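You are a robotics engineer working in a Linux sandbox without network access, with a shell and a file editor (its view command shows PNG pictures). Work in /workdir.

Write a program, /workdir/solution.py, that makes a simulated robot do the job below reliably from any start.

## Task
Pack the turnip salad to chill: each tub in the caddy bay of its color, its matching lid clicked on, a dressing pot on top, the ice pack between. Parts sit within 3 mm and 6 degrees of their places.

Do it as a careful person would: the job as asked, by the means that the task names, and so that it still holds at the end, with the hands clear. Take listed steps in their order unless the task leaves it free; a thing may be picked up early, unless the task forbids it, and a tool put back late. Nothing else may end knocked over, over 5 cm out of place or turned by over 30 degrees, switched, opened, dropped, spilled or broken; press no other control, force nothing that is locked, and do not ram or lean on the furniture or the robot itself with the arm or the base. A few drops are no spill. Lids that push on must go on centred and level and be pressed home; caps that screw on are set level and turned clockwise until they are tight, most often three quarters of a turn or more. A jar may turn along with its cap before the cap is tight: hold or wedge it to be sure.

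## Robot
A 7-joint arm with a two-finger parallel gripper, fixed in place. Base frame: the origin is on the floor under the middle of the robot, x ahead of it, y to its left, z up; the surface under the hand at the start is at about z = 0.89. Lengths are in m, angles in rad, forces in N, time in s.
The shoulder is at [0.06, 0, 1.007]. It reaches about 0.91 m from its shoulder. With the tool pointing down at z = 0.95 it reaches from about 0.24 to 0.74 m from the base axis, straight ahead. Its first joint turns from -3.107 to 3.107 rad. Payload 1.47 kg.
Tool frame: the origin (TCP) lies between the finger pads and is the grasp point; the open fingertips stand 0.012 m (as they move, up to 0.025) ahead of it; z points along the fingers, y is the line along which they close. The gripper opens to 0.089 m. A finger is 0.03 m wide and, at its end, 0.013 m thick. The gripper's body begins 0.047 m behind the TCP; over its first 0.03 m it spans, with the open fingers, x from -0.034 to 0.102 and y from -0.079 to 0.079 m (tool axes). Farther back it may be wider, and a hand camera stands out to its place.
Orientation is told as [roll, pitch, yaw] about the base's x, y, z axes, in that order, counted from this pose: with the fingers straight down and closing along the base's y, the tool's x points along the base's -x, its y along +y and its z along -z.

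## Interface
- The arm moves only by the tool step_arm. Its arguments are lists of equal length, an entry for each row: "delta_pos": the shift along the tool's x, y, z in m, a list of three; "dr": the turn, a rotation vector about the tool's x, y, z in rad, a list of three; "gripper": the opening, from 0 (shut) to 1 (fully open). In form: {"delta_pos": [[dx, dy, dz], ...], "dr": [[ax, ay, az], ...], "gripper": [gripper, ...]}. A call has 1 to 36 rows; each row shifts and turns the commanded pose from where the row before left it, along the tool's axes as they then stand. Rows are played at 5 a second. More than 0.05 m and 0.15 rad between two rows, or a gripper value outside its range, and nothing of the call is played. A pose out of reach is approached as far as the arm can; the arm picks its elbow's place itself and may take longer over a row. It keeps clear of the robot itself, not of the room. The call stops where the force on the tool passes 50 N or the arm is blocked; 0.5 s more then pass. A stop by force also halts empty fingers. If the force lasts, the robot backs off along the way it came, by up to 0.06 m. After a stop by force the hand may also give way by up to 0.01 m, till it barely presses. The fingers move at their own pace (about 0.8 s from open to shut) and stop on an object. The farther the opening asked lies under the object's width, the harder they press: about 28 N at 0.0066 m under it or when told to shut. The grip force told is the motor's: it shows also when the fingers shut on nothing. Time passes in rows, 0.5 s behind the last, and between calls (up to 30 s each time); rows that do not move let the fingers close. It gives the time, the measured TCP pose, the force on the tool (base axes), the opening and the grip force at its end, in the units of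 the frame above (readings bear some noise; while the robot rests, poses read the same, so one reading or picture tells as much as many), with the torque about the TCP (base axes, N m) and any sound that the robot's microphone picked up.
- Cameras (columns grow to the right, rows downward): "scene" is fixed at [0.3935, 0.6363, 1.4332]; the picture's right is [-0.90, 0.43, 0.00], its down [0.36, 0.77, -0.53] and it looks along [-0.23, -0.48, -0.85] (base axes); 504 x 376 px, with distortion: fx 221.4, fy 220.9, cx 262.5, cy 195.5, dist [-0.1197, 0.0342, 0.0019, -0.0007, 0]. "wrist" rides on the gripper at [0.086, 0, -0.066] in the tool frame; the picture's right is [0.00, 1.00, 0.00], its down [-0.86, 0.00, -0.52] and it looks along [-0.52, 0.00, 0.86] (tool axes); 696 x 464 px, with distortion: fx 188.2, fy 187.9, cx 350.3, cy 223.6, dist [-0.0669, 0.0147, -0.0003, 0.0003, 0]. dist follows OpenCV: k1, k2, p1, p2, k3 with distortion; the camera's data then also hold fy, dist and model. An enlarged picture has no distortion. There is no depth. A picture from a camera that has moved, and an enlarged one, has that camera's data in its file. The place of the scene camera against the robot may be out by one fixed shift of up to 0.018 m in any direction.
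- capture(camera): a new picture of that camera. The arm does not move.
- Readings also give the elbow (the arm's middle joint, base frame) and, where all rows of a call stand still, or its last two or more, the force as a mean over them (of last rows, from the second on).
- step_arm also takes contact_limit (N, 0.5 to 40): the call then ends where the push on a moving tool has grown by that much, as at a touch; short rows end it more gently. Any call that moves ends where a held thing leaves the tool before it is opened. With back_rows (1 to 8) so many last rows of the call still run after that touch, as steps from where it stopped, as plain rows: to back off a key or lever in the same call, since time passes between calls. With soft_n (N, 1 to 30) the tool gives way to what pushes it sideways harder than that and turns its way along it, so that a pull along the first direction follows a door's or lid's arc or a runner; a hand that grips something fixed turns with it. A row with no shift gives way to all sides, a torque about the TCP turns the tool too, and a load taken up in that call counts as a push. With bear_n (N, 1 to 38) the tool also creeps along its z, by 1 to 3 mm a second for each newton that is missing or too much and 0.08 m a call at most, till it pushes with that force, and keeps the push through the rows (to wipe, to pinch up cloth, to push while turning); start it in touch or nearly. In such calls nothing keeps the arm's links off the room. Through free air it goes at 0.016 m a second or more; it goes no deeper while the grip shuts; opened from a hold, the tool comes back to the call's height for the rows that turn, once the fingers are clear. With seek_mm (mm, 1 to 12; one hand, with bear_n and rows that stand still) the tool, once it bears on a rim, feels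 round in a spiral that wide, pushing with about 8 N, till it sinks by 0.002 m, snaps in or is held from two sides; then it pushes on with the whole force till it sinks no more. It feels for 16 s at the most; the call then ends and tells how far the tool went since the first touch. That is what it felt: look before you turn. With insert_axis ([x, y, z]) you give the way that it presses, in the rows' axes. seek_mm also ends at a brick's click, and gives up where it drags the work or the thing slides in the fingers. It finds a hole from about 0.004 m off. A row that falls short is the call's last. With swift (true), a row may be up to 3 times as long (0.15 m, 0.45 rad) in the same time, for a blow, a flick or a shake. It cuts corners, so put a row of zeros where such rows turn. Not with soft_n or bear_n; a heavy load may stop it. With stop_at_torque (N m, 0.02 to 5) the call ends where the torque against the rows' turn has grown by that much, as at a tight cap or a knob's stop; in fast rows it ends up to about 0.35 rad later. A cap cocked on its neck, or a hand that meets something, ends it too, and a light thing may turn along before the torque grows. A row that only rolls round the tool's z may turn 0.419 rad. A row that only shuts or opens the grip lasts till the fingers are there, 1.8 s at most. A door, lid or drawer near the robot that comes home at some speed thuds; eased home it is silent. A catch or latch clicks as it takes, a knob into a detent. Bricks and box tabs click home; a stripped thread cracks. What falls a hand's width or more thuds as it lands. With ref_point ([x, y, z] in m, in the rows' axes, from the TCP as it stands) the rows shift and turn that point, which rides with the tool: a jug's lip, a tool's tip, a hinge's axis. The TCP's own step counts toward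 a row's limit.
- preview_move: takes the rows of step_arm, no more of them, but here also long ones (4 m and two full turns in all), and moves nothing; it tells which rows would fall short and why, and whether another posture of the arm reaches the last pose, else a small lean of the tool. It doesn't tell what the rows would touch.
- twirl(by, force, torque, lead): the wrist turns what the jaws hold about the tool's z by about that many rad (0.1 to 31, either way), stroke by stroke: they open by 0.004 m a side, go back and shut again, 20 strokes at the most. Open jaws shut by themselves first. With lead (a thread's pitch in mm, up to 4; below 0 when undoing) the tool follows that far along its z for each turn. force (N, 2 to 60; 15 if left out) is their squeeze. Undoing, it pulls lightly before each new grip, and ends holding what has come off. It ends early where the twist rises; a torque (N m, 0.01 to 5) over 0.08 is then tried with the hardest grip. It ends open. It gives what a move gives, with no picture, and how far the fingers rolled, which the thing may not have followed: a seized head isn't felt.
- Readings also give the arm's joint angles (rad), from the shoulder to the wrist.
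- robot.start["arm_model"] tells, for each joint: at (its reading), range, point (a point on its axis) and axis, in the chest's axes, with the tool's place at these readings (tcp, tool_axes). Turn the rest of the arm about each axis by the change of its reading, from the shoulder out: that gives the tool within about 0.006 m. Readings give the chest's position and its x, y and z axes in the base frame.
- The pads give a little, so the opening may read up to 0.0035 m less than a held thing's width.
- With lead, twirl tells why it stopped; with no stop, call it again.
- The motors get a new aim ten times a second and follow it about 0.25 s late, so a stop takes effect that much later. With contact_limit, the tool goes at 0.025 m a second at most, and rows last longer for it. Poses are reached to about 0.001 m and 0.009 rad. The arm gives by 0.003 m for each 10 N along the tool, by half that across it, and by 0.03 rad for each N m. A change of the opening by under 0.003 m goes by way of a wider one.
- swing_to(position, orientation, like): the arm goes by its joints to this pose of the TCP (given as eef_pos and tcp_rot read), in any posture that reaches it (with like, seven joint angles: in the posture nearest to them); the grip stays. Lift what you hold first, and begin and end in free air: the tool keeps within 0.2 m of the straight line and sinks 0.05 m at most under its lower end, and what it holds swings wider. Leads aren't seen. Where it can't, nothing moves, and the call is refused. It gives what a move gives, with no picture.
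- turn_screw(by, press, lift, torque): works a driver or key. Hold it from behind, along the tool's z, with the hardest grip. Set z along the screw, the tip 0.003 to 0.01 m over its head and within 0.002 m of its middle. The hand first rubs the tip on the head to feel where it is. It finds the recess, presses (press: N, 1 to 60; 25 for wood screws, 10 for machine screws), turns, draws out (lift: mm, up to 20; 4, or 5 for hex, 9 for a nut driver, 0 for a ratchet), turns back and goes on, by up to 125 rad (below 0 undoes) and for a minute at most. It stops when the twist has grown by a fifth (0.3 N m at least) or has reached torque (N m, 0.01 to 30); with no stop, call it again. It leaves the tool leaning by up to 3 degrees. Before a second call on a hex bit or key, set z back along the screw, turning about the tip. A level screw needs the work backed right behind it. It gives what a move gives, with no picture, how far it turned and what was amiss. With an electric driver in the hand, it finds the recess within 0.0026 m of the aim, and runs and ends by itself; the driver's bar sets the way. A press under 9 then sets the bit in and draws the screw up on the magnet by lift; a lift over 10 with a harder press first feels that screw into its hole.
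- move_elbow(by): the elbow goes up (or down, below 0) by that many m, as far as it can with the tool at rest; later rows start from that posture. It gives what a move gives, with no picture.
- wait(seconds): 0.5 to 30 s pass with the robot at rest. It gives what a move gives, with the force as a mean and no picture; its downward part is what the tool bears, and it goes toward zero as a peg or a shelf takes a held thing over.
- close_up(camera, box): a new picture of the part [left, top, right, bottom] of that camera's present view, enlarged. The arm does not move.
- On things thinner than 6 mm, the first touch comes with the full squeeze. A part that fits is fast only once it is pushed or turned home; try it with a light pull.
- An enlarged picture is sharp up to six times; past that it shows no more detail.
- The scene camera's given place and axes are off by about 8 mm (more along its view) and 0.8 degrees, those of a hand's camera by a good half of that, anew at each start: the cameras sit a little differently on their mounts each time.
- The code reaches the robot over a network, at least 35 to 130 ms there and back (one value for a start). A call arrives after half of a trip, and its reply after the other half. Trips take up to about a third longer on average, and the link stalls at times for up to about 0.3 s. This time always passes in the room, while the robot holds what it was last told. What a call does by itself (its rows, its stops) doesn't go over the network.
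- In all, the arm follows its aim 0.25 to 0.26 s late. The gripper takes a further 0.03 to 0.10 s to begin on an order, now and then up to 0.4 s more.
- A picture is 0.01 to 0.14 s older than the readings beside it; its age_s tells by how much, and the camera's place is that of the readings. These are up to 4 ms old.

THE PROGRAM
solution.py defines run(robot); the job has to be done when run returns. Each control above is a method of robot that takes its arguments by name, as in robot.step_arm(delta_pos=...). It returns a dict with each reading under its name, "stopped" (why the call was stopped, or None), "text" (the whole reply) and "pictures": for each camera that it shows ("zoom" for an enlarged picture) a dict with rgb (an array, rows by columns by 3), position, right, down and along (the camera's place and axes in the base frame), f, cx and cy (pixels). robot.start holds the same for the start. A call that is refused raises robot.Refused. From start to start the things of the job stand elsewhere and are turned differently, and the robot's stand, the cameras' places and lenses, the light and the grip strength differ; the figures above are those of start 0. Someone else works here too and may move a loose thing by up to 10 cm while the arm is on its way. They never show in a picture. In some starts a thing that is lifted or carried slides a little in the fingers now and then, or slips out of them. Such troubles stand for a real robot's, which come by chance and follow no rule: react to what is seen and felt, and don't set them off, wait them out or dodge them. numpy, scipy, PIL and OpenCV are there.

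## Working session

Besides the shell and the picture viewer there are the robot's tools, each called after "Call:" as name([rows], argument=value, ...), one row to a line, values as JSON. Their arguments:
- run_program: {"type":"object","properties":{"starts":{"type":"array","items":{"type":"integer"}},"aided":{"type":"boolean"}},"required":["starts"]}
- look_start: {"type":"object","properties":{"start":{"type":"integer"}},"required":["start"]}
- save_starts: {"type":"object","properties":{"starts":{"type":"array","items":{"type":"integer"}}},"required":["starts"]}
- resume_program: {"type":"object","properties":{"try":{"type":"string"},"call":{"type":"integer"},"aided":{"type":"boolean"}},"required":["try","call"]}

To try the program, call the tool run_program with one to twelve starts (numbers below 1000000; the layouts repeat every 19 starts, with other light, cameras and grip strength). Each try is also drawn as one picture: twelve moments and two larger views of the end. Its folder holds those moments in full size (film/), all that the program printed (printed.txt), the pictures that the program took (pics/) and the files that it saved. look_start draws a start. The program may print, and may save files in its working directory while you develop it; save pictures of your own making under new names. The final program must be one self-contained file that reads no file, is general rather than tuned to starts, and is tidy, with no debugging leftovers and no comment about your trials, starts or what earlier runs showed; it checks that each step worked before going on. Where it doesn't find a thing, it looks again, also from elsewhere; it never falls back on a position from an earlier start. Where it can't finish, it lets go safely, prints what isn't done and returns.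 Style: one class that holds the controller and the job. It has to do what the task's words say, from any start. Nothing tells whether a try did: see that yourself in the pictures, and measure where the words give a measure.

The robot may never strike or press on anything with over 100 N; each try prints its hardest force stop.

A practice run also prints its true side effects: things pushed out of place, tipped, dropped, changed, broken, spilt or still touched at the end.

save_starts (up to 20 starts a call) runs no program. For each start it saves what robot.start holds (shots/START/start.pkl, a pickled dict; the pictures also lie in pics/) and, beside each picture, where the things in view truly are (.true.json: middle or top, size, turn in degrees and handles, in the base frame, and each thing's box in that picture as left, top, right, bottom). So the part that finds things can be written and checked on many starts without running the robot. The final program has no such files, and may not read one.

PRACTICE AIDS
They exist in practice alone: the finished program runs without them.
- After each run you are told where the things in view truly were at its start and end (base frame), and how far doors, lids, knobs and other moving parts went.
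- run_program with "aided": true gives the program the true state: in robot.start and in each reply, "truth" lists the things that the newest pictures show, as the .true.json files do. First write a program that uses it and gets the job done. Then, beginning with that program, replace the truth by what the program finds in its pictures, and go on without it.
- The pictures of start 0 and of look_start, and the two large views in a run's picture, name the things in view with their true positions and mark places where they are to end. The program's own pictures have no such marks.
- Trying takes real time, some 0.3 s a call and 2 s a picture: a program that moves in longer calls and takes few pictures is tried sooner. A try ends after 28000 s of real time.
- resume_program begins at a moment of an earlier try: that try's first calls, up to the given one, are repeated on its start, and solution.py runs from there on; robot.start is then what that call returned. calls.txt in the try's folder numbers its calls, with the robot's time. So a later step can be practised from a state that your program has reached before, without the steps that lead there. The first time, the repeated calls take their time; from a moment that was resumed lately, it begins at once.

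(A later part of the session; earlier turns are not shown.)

```bash
cd /workdir; ls; cat build.sh; wc -l src/*; cat src/a_model.py
```

```text
ba.py
ba2.py
ba3.py
build.sh
cat.py
chk.py
chk2.py
devlib.py
explore1.py
explore2.py
explore3.py
geo.py
geofit.py
mont.py
off.py
pics
reach.py
runs
sheet.py
shots
show.py
show2.py
solution.py
src
src_v1
src_v2
src_v3
start0
t1.py
t10.py
t11.py
t12.py
t13.py
t14.py
t15.py
t16.py
t17.py
t18.py
t19.py
t2.py
t3.py
t4.py
t5.py
t6.py
t7.py
t8.py
t9.py
t_spot.py
tab.py
v
#!/bin/bash
cd /workdir
if [ "$1" = final ]; then cat src/a_model.py src/b_hand.py src/c_job.py > solution.py
else cat src/a_model.py src/b_hand.py src/c_job.py src/dev.py $@ > solution.py; fi
python3 -c "import ast;ast.parse(open('solution.py').read())"
  410 src/a_model.py
   62 src/b_hand.py
  685 src/c_job.py
   94 src/dev.py
   13 src/t_shift.py
   15 src/x_geo.py
 1279 total
"""Packs the salad caddy: tubs into their bays, lids on, dressing pots on top, ice pack between.

Every part is found with the hand camera (colour templates, then a fit of its outline), and the
camera's mount is calibrated on the caddy's bays first. Lengths are in m, poses are 4x4 matrices,
and a part's origin is the middle of its foot.
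"""
import itertools
from collections import namedtuple
from contextlib import suppress
from functools import lru_cache
from types import SimpleNamespace

import cv2
import numpy as np
from scipy.ndimage import gaussian_filter1d
from scipy.optimize import least_squares
from scipy.spatial.transform import Rotation

# A prism with a rounded-rectangle section: half length, half width, corner radius, z range.
Prism = namedtuple("Prism", "a b r low high")
# An edge of a part, rounded with the radius bead about the height z. It shows as a change of colour
# while the view leans (outward / upward) between lo and hi; side is 1 where the part's colour lies
# inside of it and -1 where it lies outside.
Outline = namedtuple("Outline", "a b r z bead side lo hi")

INF = np.inf
COLOURS = ("red", "yellow", "green", "blue")
COUNTER = 0.89       # rough height of the counter; the calibration measures it
TRAY_FLOOR = 0.004   # above the counter
BAY_FLOOR = 0.0092   # above the counter
LID_SEAT = 0.044     # foot of a clicked lid above the foot of its tub
LID_DECK = 0.0106    # flat top of a lid above its foot
CHAMFER = 0.003      # round the ice pack's top
RISE = {"tub": 0.0, "lid": LID_SEAT, "pot": LID_DECK}   # of a packed part above what it stands on

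SOLIDS = {
    "bay": [Prism(0.0545, 0.0335, 0.016, -BAY_FLOOR, 0.022)],
    "tub": [Prism(0.05, 0.028, 0.012, 0, 0.052)],
    "lid": [Prism(0.053, 0.031, 0.015, 0, LID_DECK), Prism(0.0195, 0.0195, 0.0195, LID_DECK, 0.0207)],
    "pot": [Prism(0.0155, 0.0155, 0.0155, 0, 0.038)],
    "ice": [Prism(0.08, 0.011, 0.004, 0, 0.086)],
}
OUTLINES = {
    "bay": [Outline(0.047, 0.0249, 0.0102, -0.0006, 0.0008, 1, -INF, 0.22)],
    "tub": [Outline(0.0501, 0.028, 0.0123, 0.05, 0.0025, 1, -INF, 0.05),
            Outline(0.05, 0.0281, 0.0125, 0.0029, 0, 1, 0.15, INF),
            Outline(0.0481, 0.0262, 0.0108, 0.0519, 0.0005, -1, 0.15, INF)],
    "lid": [Outline(0.053, 0.0311, 0.0153, 0.0089, 0.0021, 1, -INF, 0.02),
            Outline(0.041, 0.019, 0.0034, 0.0109, 0, -1, -INF, INF),
            Outline(0.0528, 0.0309, 0.015, 0, 0, 1, 0.1, INF)],
    "pot": [Outline(0.0155, 0.0155, 0.0155, 0.0373, 0, 1, -INF, 0.15),
            Outline(0.0156, 0.0156, 0.0156, 0.029, 0, 1, 0.4, INF),
            Outline(0.0152, 0.0152, 0.0152, 0.0022, 0, 1, 0.4, INF)],
    "ice": [Outline(0.08, 0.011, 0.006, 0.0804, 0.0058, 1, -INF, 0.15),
            Outline(0.0799, 0.0111, 0.0062, 0.0054, 0.0054, 1, 0.1, INF)],
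}
# Hue range (degrees), least saturation, and a linear RGB mix that is high for each colour.
PAINTS = {
    "red": ((-25, 17), 0.2, (1.0, -1.6, 0.6)),
    "yellow": ((37, 70), 0.48, (-0.4, 1.4, -1.0)),
    "green": ((70, 150), 0.15, (-0.7, 1.0, -0.3)),
    "blue": ((195, 270), 0.1, (-0.5, -0.5, 1.0)),
    "mint": ((115, 196), 0.07, (-1.0, 0.6, 0.4)),
    "salad": ((16, 56), 0.28, None),
}


# ---------------------------------------------------------------- geometry

def pose(position=(0, 0, 0), yaw=0.0, pitch=0.0, roll=0.0):
    matrix = np.eye(4)
    matrix[:3, :3] = Rotation.from_euler("xyz", [roll, pitch, yaw]).as_matrix()
    matrix[:3, 3] = position
    return matrix


def nudged(matrix, step):
    """The pose shifted by step[:3] and turned by step[3:], both in its own axes."""
    change = np.eye(4)
    change[:3, :3] = Rotation.from_rotvec(step[3:]).as_matrix()
    change[:3, 3] = step[:3]
    return matrix @ change


def raised(matrix, height):
    return pose((0, 0, height)) @ matrix


def apply(matrix, points):
    return points @ matrix[:3, :3].T + matrix[:3, 3]


def unapply(matrix, points):
    return (points - matrix[:3, 3]) @ matrix[:3, :3]


def yaw_of(matrix):
    return np.arctan2(matrix[1, 0], matrix[0, 0])


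def tilt_of(matrix):
    return np.arccos(np.clip(matrix[2, 2], -1, 1))


def apart(first, second):
    """Horizontal distance of two poses."""
    return np.linalg.norm(first[:2, 3] - second[:2, 3])


def middle_of(poses):
    """The level pose amid four that stand two by two, with its x along theirs."""
    middle = np.mean([p[:3, 3] for p in poses], axis=0)
    offsets = np.array([p[:2, 3] for p in poses]) - middle[:2]
    along = np.sign(offsets @ poses[0][:2, 0]) @ offsets
    return pose(middle, wrap(np.arctan2(along[1], along[0]), np.pi))


def planar_change(before, after):
    """The shift and turn on the counter that takes the first poses' places nearest to the second's."""
    old, new = (np.array([complex(*p[:2, 3]) for p in poses]) for poses in (before, after))
    turn = np.angle(np.vdot(old - old.mean(), new - new.mean()))
    shift = new.mean() - old.mean() * np.exp(1j * turn)
    return pose((shift.real, shift.imag, 0), turn)


def turn_between(first, second):
    return Rotation.from_matrix(first[:3, :3].T @ second[:3, :3]).as_rotvec()


def wrap(angle, period=2 * np.pi):
    return (angle + period / 2) % period - period / 2


def unit(vectors):
    return vectors / np.linalg.norm(vectors, axis=-1, keepdims=True)


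def outside(shape, x, y):
    """Signed distance from the rounded rectangle of a prism or outline."""
    dx, dy = np.abs(x) - shape.a + shape.r, np.abs(y) - shape.b + shape.r
    return np.hypot(np.maximum(dx, 0), np.maximum(dy, 0)) + np.minimum(np.maximum(dx, dy), 0) - shape.r


def clearance(prism, points):
    """Signed distance of points (in the prism's frame) from the prism."""
    z = points[..., 2]
    return np.maximum(outside(prism, points[..., 0], points[..., 1]), np.maximum(prism.low - z, z - prism.high))


@lru_cache(maxsize=None)
def loop(a, b, r, z, spacing):
    """Points round a rounded rectangle, with their outward normals."""
    def spread(length):
        count = int(np.ceil(length / spacing))
        return (np.arange(count) + 0.5) / max(count, 1) * 2 - 1

    rows = []
    for sign in (1, -1):
        rows += [(t * (a - r), sign * b, z, 0, sign, 0) for t in spread(2 * (a - r))]
        rows += [(sign * a, t * (b - r), z, sign, 0, 0) for t in spread(2 * (b - r))]
    for sx, sy in itertools.product((1, -1), repeat=2):
        for t in (spread(np.pi / 2 * r) + 1) * np.pi / 4:
            nx, ny = sx * np.cos(t), sy * np.sin(t)
            rows.append((sx * (a - r) + r * nx, sy * (b - r) + r * ny, z, nx, ny, 0))
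    rows = np.array(rows, float)
    return rows[:, :3], rows[:, 3:]


def skin(kind):
    """Points on the upper and lower edges of a part."""
    return np.vstack([loop(p.a, p.b, p.r, z, 0.012)[0] for p in SOLIDS[kind] for z in (p.low, p.high)])


# ---------------------------------------------------------------- pictures

def camera_pose(picture):
    matrix = pose(picture["position"])
    axes = np.stack([picture["right"], picture["down"], picture["along"]], axis=1)
    matrix[:3, :3] = Rotation.from_matrix(axes).as_matrix()
    return matrix


def make_view(picture, camera):
    return SimpleNamespace(
        rgb=np.asarray(picture["rgb"], np.float32), camera=camera, blockers=[],
        focal=np.array([picture["f"], picture.get("fy", picture["f"])]),
        centre=np.array([picture["cx"], picture["cy"]]), dist=picture.get("dist", np.zeros(5)))


def project(view, points):
    """Pixels of points in the base frame; far outside the picture for those behind the camera."""
    local = unapply(view.camera, points)
    depth = np.maximum(local[..., 2], 1e-4)
    x, y = local[..., 0] / depth, local[..., 1] / depth
    r2 = np.minimum(x * x + y * y, 25)
    k1, k2, p1, p2, k3 = view.dist
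    radial = 1 + r2 * (k1 + r2 * (k2 + r2 * k3))
    u = x * radial + 2 * p1 * x * y + p2 * (r2 + 2 * x * x)
    v = y * radial + 2 * p2 * x * y + p1 * (r2 + 2 * y * y)
    return np.where(r2[..., None] < 25, np.stack([u, v], axis=-1) * view.focal + view.centre, -1e4)


def sample(view, points):
    """Colours at a two-dimensional array of points; black outside the picture."""
    return cv2.remap(view.rgb, project(view, points).astype(np.float32), None, cv2.INTER_LINEAR)


def in_sight(view, points, own=()):
    """Which points lie in the picture and behind none of the view's blockers or of own prisms."""
    pixels = project(view, points)
    height, width = view.rgb.shape[:2]
    seen = np.all((pixels > 4) & (pixels < [width - 5, height - 5]), axis=1)
    share = np.linspace(0.12, 1, 40)[:, None, None] ** 2
    rays = points + share * (view.camera[:3, 3] - points)
    for place, prism in itertools.chain(view.blockers, own):
        seen &= clearance(prism, unapply(place, rays)).min(axis=0) > 0.001
    return seen


def ramp(value, low, high):
    return np.clip((value - low) / (high - low), 0, 1)


def painted(rgb, colour):
    """How well each pixel has the colour, from 0 to 1. Over-exposed pixels need less saturation."""
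    hue, saturation, value = cv2.split(cv2.cvtColor(rgb, cv2.COLOR_RGB2HSV))
    if colour == "white":
        return ramp(-saturation, -0.36, -0.24) * ramp(value, 70, 120)
    (low, high), least, _ = PAINTS[colour]
    least = least * (1 - 0.8 * ramp(rgb[..., 1], 205, 250))
    off = np.abs(wrap(hue - (low + high) / 2, 360)) - (high - low) / 2
    return ramp(-off, -3, 3) * ramp(saturation / least, 0.8, 1.2) * ramp(value, 15, 35)


def tint(rgb, colour):
    """How strongly each pixel leans to the colour, whatever its brightness."""
    return rgb @ np.float32(PAINTS[colour][2]) / (rgb.sum(axis=-1) + 30)


def fading(inner, outer):
    """How much a tint fades from inner to outer, from 0 (hardly) to 1 (by more than half)."""
    return ramp((inner - outer) / (np.maximum(inner, 0) + 0.015), 0.15, 0.55)


def spot(view, kind, colour, centre, radius, foot):
    """Rough poses, with scores and the best first, of parts that stand at this height near centre."""
    cell = 0.001 if kind == "pot" else 0.002
    edge = OUTLINES[kind][0]
    border = int((np.hypot(edge.a, edge.b) + 0.01) / cell)
    steps = np.arange(-int(radius / cell) - border, int(radius / cell) + border + 1) * cell
    x, y = np.meshgrid(centre[0] + steps, centre[1] + steps)
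    rgb = sample(view, np.stack([x, y, np.full_like(x, foot + edge.z)], axis=-1))
    paint = painted(rgb, colour).astype(np.float32)
    side = int(2 * edge.a / cell) if kind != "pot" else int(edge.a / cell)
    likely = cv2.blur(paint, (side, side)) > {"tub": 0.04, "pot": 0.7}.get(kind, 0.08)
    stride = 1 if kind == "pot" else 2
    rows, columns = np.nonzero(likely[border:-border:stride, border:-border:stride])
    at = (rows * stride + border) * len(steps) + columns * stride + border
    if not len(at):
        return []

    def values(image, points, yaw=0.0):
        offsets = np.rint(apply(pose(yaw=yaw), points) / cell).astype(int)
        return image.ravel()[at[:, None] + offsets[:, 1] * len(steps) + offsets[:, 0]]

    rim, outward = loop(edge.a, edge.b, edge.r, 0, 0.004 if kind == "pot" else 0.008)

    def band(inset):
        return rim - inset * outward

    yaws = np.arange(0, np.pi, np.pi / 24)
    if kind == "pot":
        yaws = np.zeros(1)
        grey = cv2.GaussianBlur(rgb[..., 2], (0, 0), 0.8)
        gx, gy = cv2.Sobel(grey, -1, 1, 0) / 8, cv2.Sobel(grey, -1, 0, 1) / 8
        size = np.hypot(gx, gy) + 3
        step = values(gx / size, rim) * outward[:, 0] + values(gy / size, rim) * outward[:, 1]
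        even = values(paint * 3 / size, np.vstack([band(0.005), band(0.011)])).mean(axis=1)
        scores = [np.abs(step).mean(axis=1) * np.sqrt(even)]
    elif kind == "tub":
        wide = cv2.dilate(paint, np.ones((3, 3)))
        salad = painted(rgb, "salad") * (1 - 0.7 * paint)
        scores = [values(wide, band(0.002), yaw).mean(axis=1) ** 2 * values(salad, band(0.016), yaw).mean(axis=1)
                  * (1 - 0.5 * values(paint, band(-0.006), yaw).mean(axis=1)) for yaw in yaws]
    else:
        tints, scores = tint(rgb, colour), []
        for yaw in yaws:
            inner = values(tints, band(0.005), yaw)
            score = (values(paint, band(0.005), yaw) * fading(inner, values(tints, band(-0.005), yaw))).mean(axis=1)
            if kind == "lid":
                ends = np.abs(rim[:, 0]) > 0.024
                score *= fading(inner[:, ends], values(tints, band(0.019)[ends], yaw)).mean(axis=1)
            else:
                score *= values(paint, rim[::2] * (0.6, 0.2, 0), yaw).mean(axis=1)
            scores.append(score)
    best, best_yaw = np.max(scores, axis=0), yaws[np.argmax(scores, axis=0)]
    x, y = x.ravel()[at], y.ravel()[at]
    found = []
    while len(found) < (10 if kind == "pot" else 3) and best.max() > 0.3:
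        i = best.argmax()
        found.append((best[i], pose((x[i], y[i], foot), best_yaw[i])))
        best[np.hypot(x - x[i], y - y[i]) < max(0.025, 0.8 * edge.a)] = 0
    return found


def find_edges(view, kind, colour, place, reach):
    """Looks for the part's colour edges within reach of where this pose puts them.

    Gives, for each outline point in sight: the point (part's frame), the direction across the line
    of sight in which it was sought, where the edge was met (base frame), and whether there was one.
    """
    eye = view.camera[:3, 3]
    rows = []
    for edge in OUTLINES[kind]:
        points, outward = loop(edge.a, edge.b, edge.r, edge.z, 0.0015 if kind == "pot" else 0.0025)
        to_eye = unapply(place, eye) - points
        lean = np.sum(to_eye * outward, axis=1) / np.maximum(to_eye[:, 2], 1e-6)
        normals = outward * edge.side
        table = np.column_stack([points - edge.bead * normals, normals, np.full(len(points), edge.bead)])
        rows.append(table[(lean > edge.lo) & (lean < edge.hi)])
    rows = np.vstack(rows)
    rows = rows[in_sight(view, apply(place, rows[:, :3]), [(place, prism) for prism in SOLIDS[kind][1:]])]
    if len(rows) < 12:
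        return None
    cores, normals, beads = rows[:, :3], rows[:, 3:6] @ place[:3, :3].T, rows[:, 6]
    points = apply(place, cores)
    along = np.cross(place[:3, 2], normals)
    across = unit(np.cross(along, eye - points))
    across *= np.sign(np.sum(across * normals, axis=1, keepdims=True))
    pixel = np.median(unapply(view.camera, points)[:, 2]) / view.focal[0]
    blur = max(0.00025, 0.9 * pixel, reach / 12)
    step = blur / 2
    chamfer = int(CHAMFER / step) if kind == "ice" else 0
    offsets = np.arange(-int(reach / step) - 8 - chamfer, int(reach / step) + 9) * step
    lines = points[:, None] + (offsets + beads[:, None])[..., None] * across[:, None]
    profile = sum(sample(view, lines + shift * along[:, None]) for shift in (-0.0006, 0, 0.0006)) / 3
    slope = gaussian_filter1d(profile, 2, axis=1, order=1) * 5
    inner, outer = np.roll(profile, 6, axis=1), np.roll(profile, -6, axis=1)
    if colour == "white":
        strength = np.linalg.norm(slope, axis=-1)
        merit = np.minimum(strength, 15 + 0.2 * strength)
    else:
        strength = -slope @ PAINTS[colour][2]
        merit = strength * painted(inner, colour) * (0.2 + 0.8 * fading(tint(inner, colour), tint(outer, colour)))
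    if chamfer:
        # A chamfer that glares is whiter than the face within it, and ends where the brightness falls.
        face, fall = np.roll(inner, chamfer, axis=1), -slope[..., 1]
        glare = (painted(face, colour) > 0.5) & np.all(inner - face > (25, -10, -10), axis=-1) & (fall > merit)
        strength, merit = np.where(glare, fall, strength), np.where(glare, fall, merit)
    peak = (strength >= np.roll(strength, 1, axis=1)) & (strength > np.roll(strength, -1, axis=1))
    merit = merit * peak * (np.abs(offsets) <= reach)
    index = np.arange(len(points))
    at = np.clip((merit * np.exp(-(offsets / reach) ** 2)).argmax(axis=1), 1, len(offsets) - 2)
    before, middle, after = (strength[index, at + k] for k in (-1, 0, 1))
    fraction = np.clip(0.5 * (before - after) / np.minimum(before - 2 * middle + after, -1e-6), -0.5, 0.5)
    met = points + (offsets[at] + fraction * step)[:, None] * across
    return SimpleNamespace(points=cores, across=across, met=met, found=merit[index, at] > 6, pixel=pixel,
                           sides=np.rint(np.arctan2(rows[:, 4], rows[:, 3]) / (np.pi / 2)).astype(int) % 4)


def misfit(edges, place):
    return np.sum((apply(place, edges.points) - edges.met) * edges.across, axis=1)


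def fit(view, kind, colour, guess, doubt, reach=0.006, frame=None):
    """Fits a part's pose to its edges, from a guess whose spread is doubt along and about the frame's axes.

    Gives the pose, the share of the outline in sight that fits (short sides count about as much as
    long ones), and the horizontal uncertainty.
    """
    place, total = guess, np.zeros(6)
    within = np.eye(4) if frame is None else np.linalg.inv(frame) @ guess
    axes = within[:3, :3]
    motion = np.block([[axes, np.cross(within[:3, 3], axes.T).T], [np.zeros((3, 3)), axes]])
    prior = motion.T @ np.diag(1 / np.square(doubt)) @ motion
    for width in (reach, 0.6 * reach, 0.002, 0.0012, 0.0012):
        edges = find_edges(view, kind, colour, place, width)
        if edges is None:
            return SimpleNamespace(pose=guess, score=0.0, spread=INF)
        for scale in (width / 2, width / 4, width / 6, width / 6):
            error = misfit(edges, place)
            across = edges.across @ place[:3, :3]
            jacobian = np.hstack([across, np.cross(edges.points, across)])
            weight = edges.found / (1 + (error / scale) ** 2) ** 2 / 0.0005 ** 2
            information = jacobian.T @ (jacobian * weight[:, None]) + prior
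            step = -np.linalg.solve(information, jacobian.T @ (weight * error) + prior @ total)
            place, total = nudged(place, step), total + step
    fits = edges.found / (1 + (misfit(edges, place) / max(0.0007, 0.85 * edges.pixel)) ** 4)
    top = OUTLINES[kind][0].z
    sway = np.array([(1, 0, 0, 0, top, 0), (0, 1, 0, -top, 0, 0)])
    spread = np.sqrt(np.linalg.eigvalsh(sway @ np.linalg.inv(information) @ sway.T).max())
    score = np.average(fits, weights=1 / np.maximum(np.bincount(edges.sides), 16)[edges.sides])
    return SimpleNamespace(pose=place, score=score, spread=spread)


def standing(view, kind, place, floor):
    """The level pose at this height in which the part's top shows where it does in the given pose."""
    rise = OUTLINES[kind][0].z
    top = apply(place, np.array([0, 0, rise]))
    sight = top - view.camera[:3, 3]
    top += sight * (floor + rise - top[2]) / min(sight[2], -0.01)
    return pose((top[0], top[1], floor), yaw_of(place))


def capped(view, place):
    """Whether a pot's cap shows at this pose, whiter than what is round it; a lid's empty ring is not."""
    radii = np.array([0.004, 0.008, 0.012, 0.02, 0.023, 0.026, 0.029])[:, None, None]
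    circles = radii * loop(1, 1, 1, 0, 0.13)[0] + (0, 0, OUTLINES["pot"][0].z)
    white = sample(view, apply(place, circles)).min(axis=-1)
    return np.median(white[:3]) > min(1.15 * np.percentile(white[3:], 75), 235)
```

```bash
cd /workdir; cat src/b_hand.py; cat src/dev.py; cat src/t_shift.py
```

```text
# ---------------------------------------------------------------- the hand and the arm

FULL_OPENING = 0.0888
DOWN = np.diag([-1.0, 1.0, -1.0, 1.0])   # the tool's axes at zero roll, pitch and yaw
WRIST_BACK, WRIST_ASIDE = 0.2468, 0.076  # from the TCP to the wrist's bend
STRETCH = 0.634                          # the farthest that bend is taken from the shoulder
TWIST = 2.5                              # the farthest the last joint is turned from its middle
# Per part: width between the pads, opening to come down with, opening to let go with.
JAWS = {"tub": (0.056, 0.072, 0.066), "lid": (0.038, 0.054, 0.047),
        "pot": (0.031, 0.045, 0.04), "ice": (0.022, 0.04, 0.031)}
# Per part: how far above its seat it enters the bay, tub, ring or slot.
ENTRY = {"tub": 0.022, "lid": 0.009, "pot": 0.011, "ice": 0.022}


def fingertip(opening):
    """How far the fingertips stand ahead of the TCP; they swing on 55 mm links."""
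    return np.sqrt(0.055 ** 2 - (opening / 2 - 0.0089) ** 2) - 0.03


def hand_boxes(opening):
    """The hand as (centre, prism) in the tool's frame; the camera's housing comes last."""
    tip = fingertip(opening)
    boxes = []
    for sign in (1, -1):
        boxes.append(((0, sign * (opening / 2 + 0.0065), 0), Prism(0.0155, 0.0065, 0.001, tip - 0.04, tip)))
        boxes.append(((0, sign * (opening / 2 + 0.019), 0), Prism(0.0155, 0.016, 0.001, tip - 0.08, tip - 0.04)))
    return boxes + [((0, 0, 0), Prism(0.036, 0.055, 0.01, -0.16, -0.047)),
                    ((-0.055, 0, 0), Prism(0.021, 0.03, 0.001, -0.16, -0.08)),
                    ((0.086, 0, 0), Prism(0.018, 0.022, 0.001, -0.09, -0.047))]


@lru_cache(maxsize=None)
def hand_skin(opening):
    return np.vstack([loop(p.a, p.b, p.r, z, 0.012)[0] + centre for centre, p in hand_boxes(opening)
                      for z in np.linspace(p.low, p.high, 4)])


def tool_angles(tool):
    """Yaw, pitch and roll of a tool pose, as the robot counts them."""
    return Rotation.from_matrix((tool @ DOWN)[:3, :3]).as_euler("xyz")[::-1]


def grasps(kind):
    """Tool poses in the part's frame that hold it, each with its cost."""
    tip = fingertip(JAWS[kind][0])
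    yaws = np.arange(0, 2 * np.pi, np.pi / 12 if kind in ("lid", "pot") else np.pi)
    for yaw, pitch in itertools.product(yaws, np.arange(-0.3, 0.71, 0.1)):
        lean = abs(pitch) + 1e-9
        if kind == "lid":
            # The pads' lower corners pass the ring's middle just above the deck.
            corner = min(0.015 * np.cos(lean), 0.003 / np.tan(lean))
            ahead = np.sign(pitch) * (corner - 0.015 * np.cos(lean))
            height = LID_DECK + 0.0012 + 0.015 * np.sin(lean)
        else:
            lowest, pinch = {"tub": (0.0265, 0.05), "pot": (0.016, 0.033), "ice": (0.06, 0.074)}[kind]
            height = lowest + 0.015 * np.sin(lean)
            ahead = -(pinch - height) * np.tan(pitch)
        tips = pose(yaw=yaw) @ pose((ahead, 0, height), pitch=pitch) @ DOWN
        askew = 0.3 * abs(wrap(yaw, np.pi)) if kind == "lid" else 0
        yield 4 * lean + (0.5 if pitch < -0.01 else 0) + askew, nudged(tips, (0, 0, -tip, 0, 0, 0))


import pickle, time, traceback
class Dev(SaladPacker):
    SAVE=True; VERB=False
    def __init__(self, robot):
        self.elb=9; self.n=0; self.T={}; self.calls=0; self.pots_t=[]; self.j1=0
        super().__init__(robot)
    def read(self, reply):
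        super().read(reply); self.calls+=1
        self.truth(reply); self.elb=min(self.elb,reply['elbow'][2]); self.j1=max(self.j1,reply['joint angles'][0])
        extra=[l for l in reply['text'].split('\n') if l.split(':')[0] not in ('time','eef_pos','tcp_rot','wrist_force','ft_torque','width','grasp_force','joint angles','elbow',"joints allow a turn about the tool's z of",'chest position','chest axes','mean force') and 'changed by as much' not in l]
        if extra or self.VERB: self.log(f"[{self.calls-1} t{reply['time']}]",reply['eef_pos'],reply['wrist_force'],reply['width'],extra)
    def log(self,*a):
        with open('log.txt','a') as f: print(*a,file=f)
    def truth(self,reply):
        t=reply.get('truth')
        if t:
            self.pots_t=[x for x in t if x['name']=='dressing pot'] or self.pots_t
            for x in t:
                o=self.T.get(x['name'])
                if o and x['name']!='dressing pot' and 'centre' in x and not (self.held and self.held.colour+' ' in x['name'].replace('ice','mint')):
                    d=np.linalg.norm(np.subtract(x['centre'],o['centre']))
                    if d>.004 and x['name']!=getattr(self,'lastheld',None): self.log('  TRUTH moved',x['name'],o['centre'],x['centre'],x.get('yaw'),x.get('tilt'),'call',self.calls)
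                self.T[x['name']]=x
    def true_err(self,part,P):
        if not self.T or P is None: return ''
        h={'tub':0.026,'lid':0.0103,'pot':0.019,'ice':0.043,'bay':0}[part.kind]; c=apply(P,np.array([0,0,h]))
        if part.kind=='pot':
            if not self.pots_t: return ''
            t=min(self.pots_t,key=lambda x:np.linalg.norm(c-x['centre']))
        else: t=self.T.get({'tub':part.colour+' salad tub','lid':part.colour+' tub lid','ice':'ice pack','bay':'stoneware caddy'}[part.kind])
        if t is None: return ''
        tc=np.array(t['centre'])
        if part.kind=='bay':
            a,b=dict(zip(COLOURS,[(-1,1),(1,1),(-1,-1),(1,-1)]))[part.colour]; tc=apply(pose(tc,np.radians(t['yaw'])),np.array([a*.0545,b*.058,-0.006]))
        return f"err {np.round((c-tc)*1000,1)} yaw {0 if part.kind=='pot' else np.degrees(wrap(yaw_of(P)-np.radians(t['yaw']),np.pi)):.1f} truetilt {t.get('tilt')}"
    def picture(self, points):
        orig=self.robot.close_up; me=self
        class R:
            def close_up(s,**k):
                r=orig(**k); me.truth(r); me.calls+=1; return r
        rb=self.robot; self.robot=R()
        try: view=super().picture(points)
        finally: self.robot=rb
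        view.n=self.n; self.n+=1
        if self.SAVE:
            d=dict(vars(view)); d.pop('hand'); d.pop('blockers'); d['rgb']=cv2.imencode('.jpg',view.rgb.astype(np.uint8),[1,97,cv2.IMWRITE_JPEG_SAMPLING_FACTOR,cv2.IMWRITE_JPEG_SAMPLING_FACTOR_444])[1]
            d.update(parts={p.name:(p.kind,p.colour,p.pose,p.packed) for p in self.parts},held=self.held and self.held.name,grip=self.grip,counter=self.counter,mount=self.mount,
                     reply={k:v for k,v in self.reply.items() if k!='pictures'},T=dict(self.T),pots_t=self.pots_t,why=[f.name for f in traceback.extract_stack()[-6:-1]],call=self.calls-1)
            pickle.dump(d,open(f'p{view.n:03d}.pkl','wb'))
        return view
    def measure(self, view, part, guess):
        r=super().measure(view,part,guess); self.lastm=r
        if traceback.extract_stack()[-2].name=='pick': self.log(f'  p{view.n} hover {part.name} sc {r.score:.2f} off {apart(r.pose,guess)*1000:.1f}')
        return r
    def update(self, view, part):
        ok=super().update(view,part); r=self.lastm
        self.log(f'  p{view.n} update {part.name} {ok} sc {r.score:.2f} sp {r.spread*1000:.2f} z {r.pose[2,3]:.4f} tilt {np.degrees(tilt_of(r.pose)):.1f}',self.true_err(part,r.pose)); return ok
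    def discover(self, view, part, centre, radius=.27, rise=0):
        P=super().discover(view,part,centre,radius,rise)
        if P is not None: self.log(f'  p{view.n} discover {part.name} {np.round(P[:3,3],3)}',self.true_err(part,P))
        return P
    def calibrate(self):
        global least_squares
        ls=least_squares
        def spy(*a,**k):
            s=ls(*a,**k); self.log('  calib',np.round(s.x[:7]*1000,2),np.percentile(np.abs(s.fun),[50,85,95]).round(2)); return s
        least_squares=spy
        try: super().calibrate()
        finally: least_squares=ls
    def sight_bays(self):
        s=super().sight_bays(); self.log('  sights',len(s)); return s
    def unwind(self):
        j=self.reply['joint angles']; t=self.reply['time']; super().unwind()
        if self.reply['time']!=t: self.log('  unwind',np.round(j,2),np.round(self.reply['joint angles'],2),round(self.reply['time']-t,1),'held' if self.held else '')
    def check_grip(self):
        g=self.grip; self.lastheld={'tub':self.held.colour+' salad tub','lid':self.held.colour+' tub lid'}.get(self.held.kind,'ice pack')
        try: super().check_grip()
        finally:
            d=self.grip@np.linalg.inv(g)
            self.log(f'  p{self.n-1} grip {self.held.name} d',np.round((self.grip[:3,3]-g[:3,3])*1000,1),np.round(np.degrees(Rotation.from_matrix(d[:3,:3]).as_rotvec()),1),'pitch',np.round(tool_angles(self.tool)[1],2),self.true_err(self.held,self.tool@self.grip))
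    def lower(self,part,drop):
        ok=super().lower(part,drop); self.log(f'  lower {ok} off',np.round((self.tool[:3,3]-drop[:3,3])*1000,1),'F',self.reply['wrist_force'],self.reply['ft_torque']); return ok
    def attempt(self,step,*a):
        def spy(*a):
            try: step(*a)
            except Exception as e: self.log(f'TROUBLE call {self.calls-1} t {self.reply["time"]}:',e); raise
        ok=super().attempt(spy,*a)
        self.log('STEP',step.__name__,a[0].name if a else '',ok,f"call {self.calls-1} t {self.reply['time']} cpu {time.process_time():.0f} elb {self.elb:.2f} j1 {self.j1:.2f}"); return ok
def print(*a,_p=print,**k):
    if not (a and str(a[0]).startswith('packed the')): _p(*a,**k)
def run(robot):
    Dev(robot).run()

# test: make the program's belief about the caddy wrong, as if it had been moved
class Shift(Dev):
    def place(self, part):
        plan={'yellow tub':(0.04,-0.03,0.1),'green lid':(-0.05,0.03,-0.15),'pot for the green lid':(0.03,0.05,0.1)}
        if part.name in plan and part.attempts==1:
            x,y,a=plan[part.name]; c=self.caddy@pose((x,y,0),a)@np.linalg.inv(self.caddy)
            for p in self.parts:
                if p.packed: p.pose=c@p.pose
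            self.caddy=c@self.caddy; self.log('SHIFTED belief',part.name)
        super().place(part)
def run(robot):
    Shift(robot).run()
```

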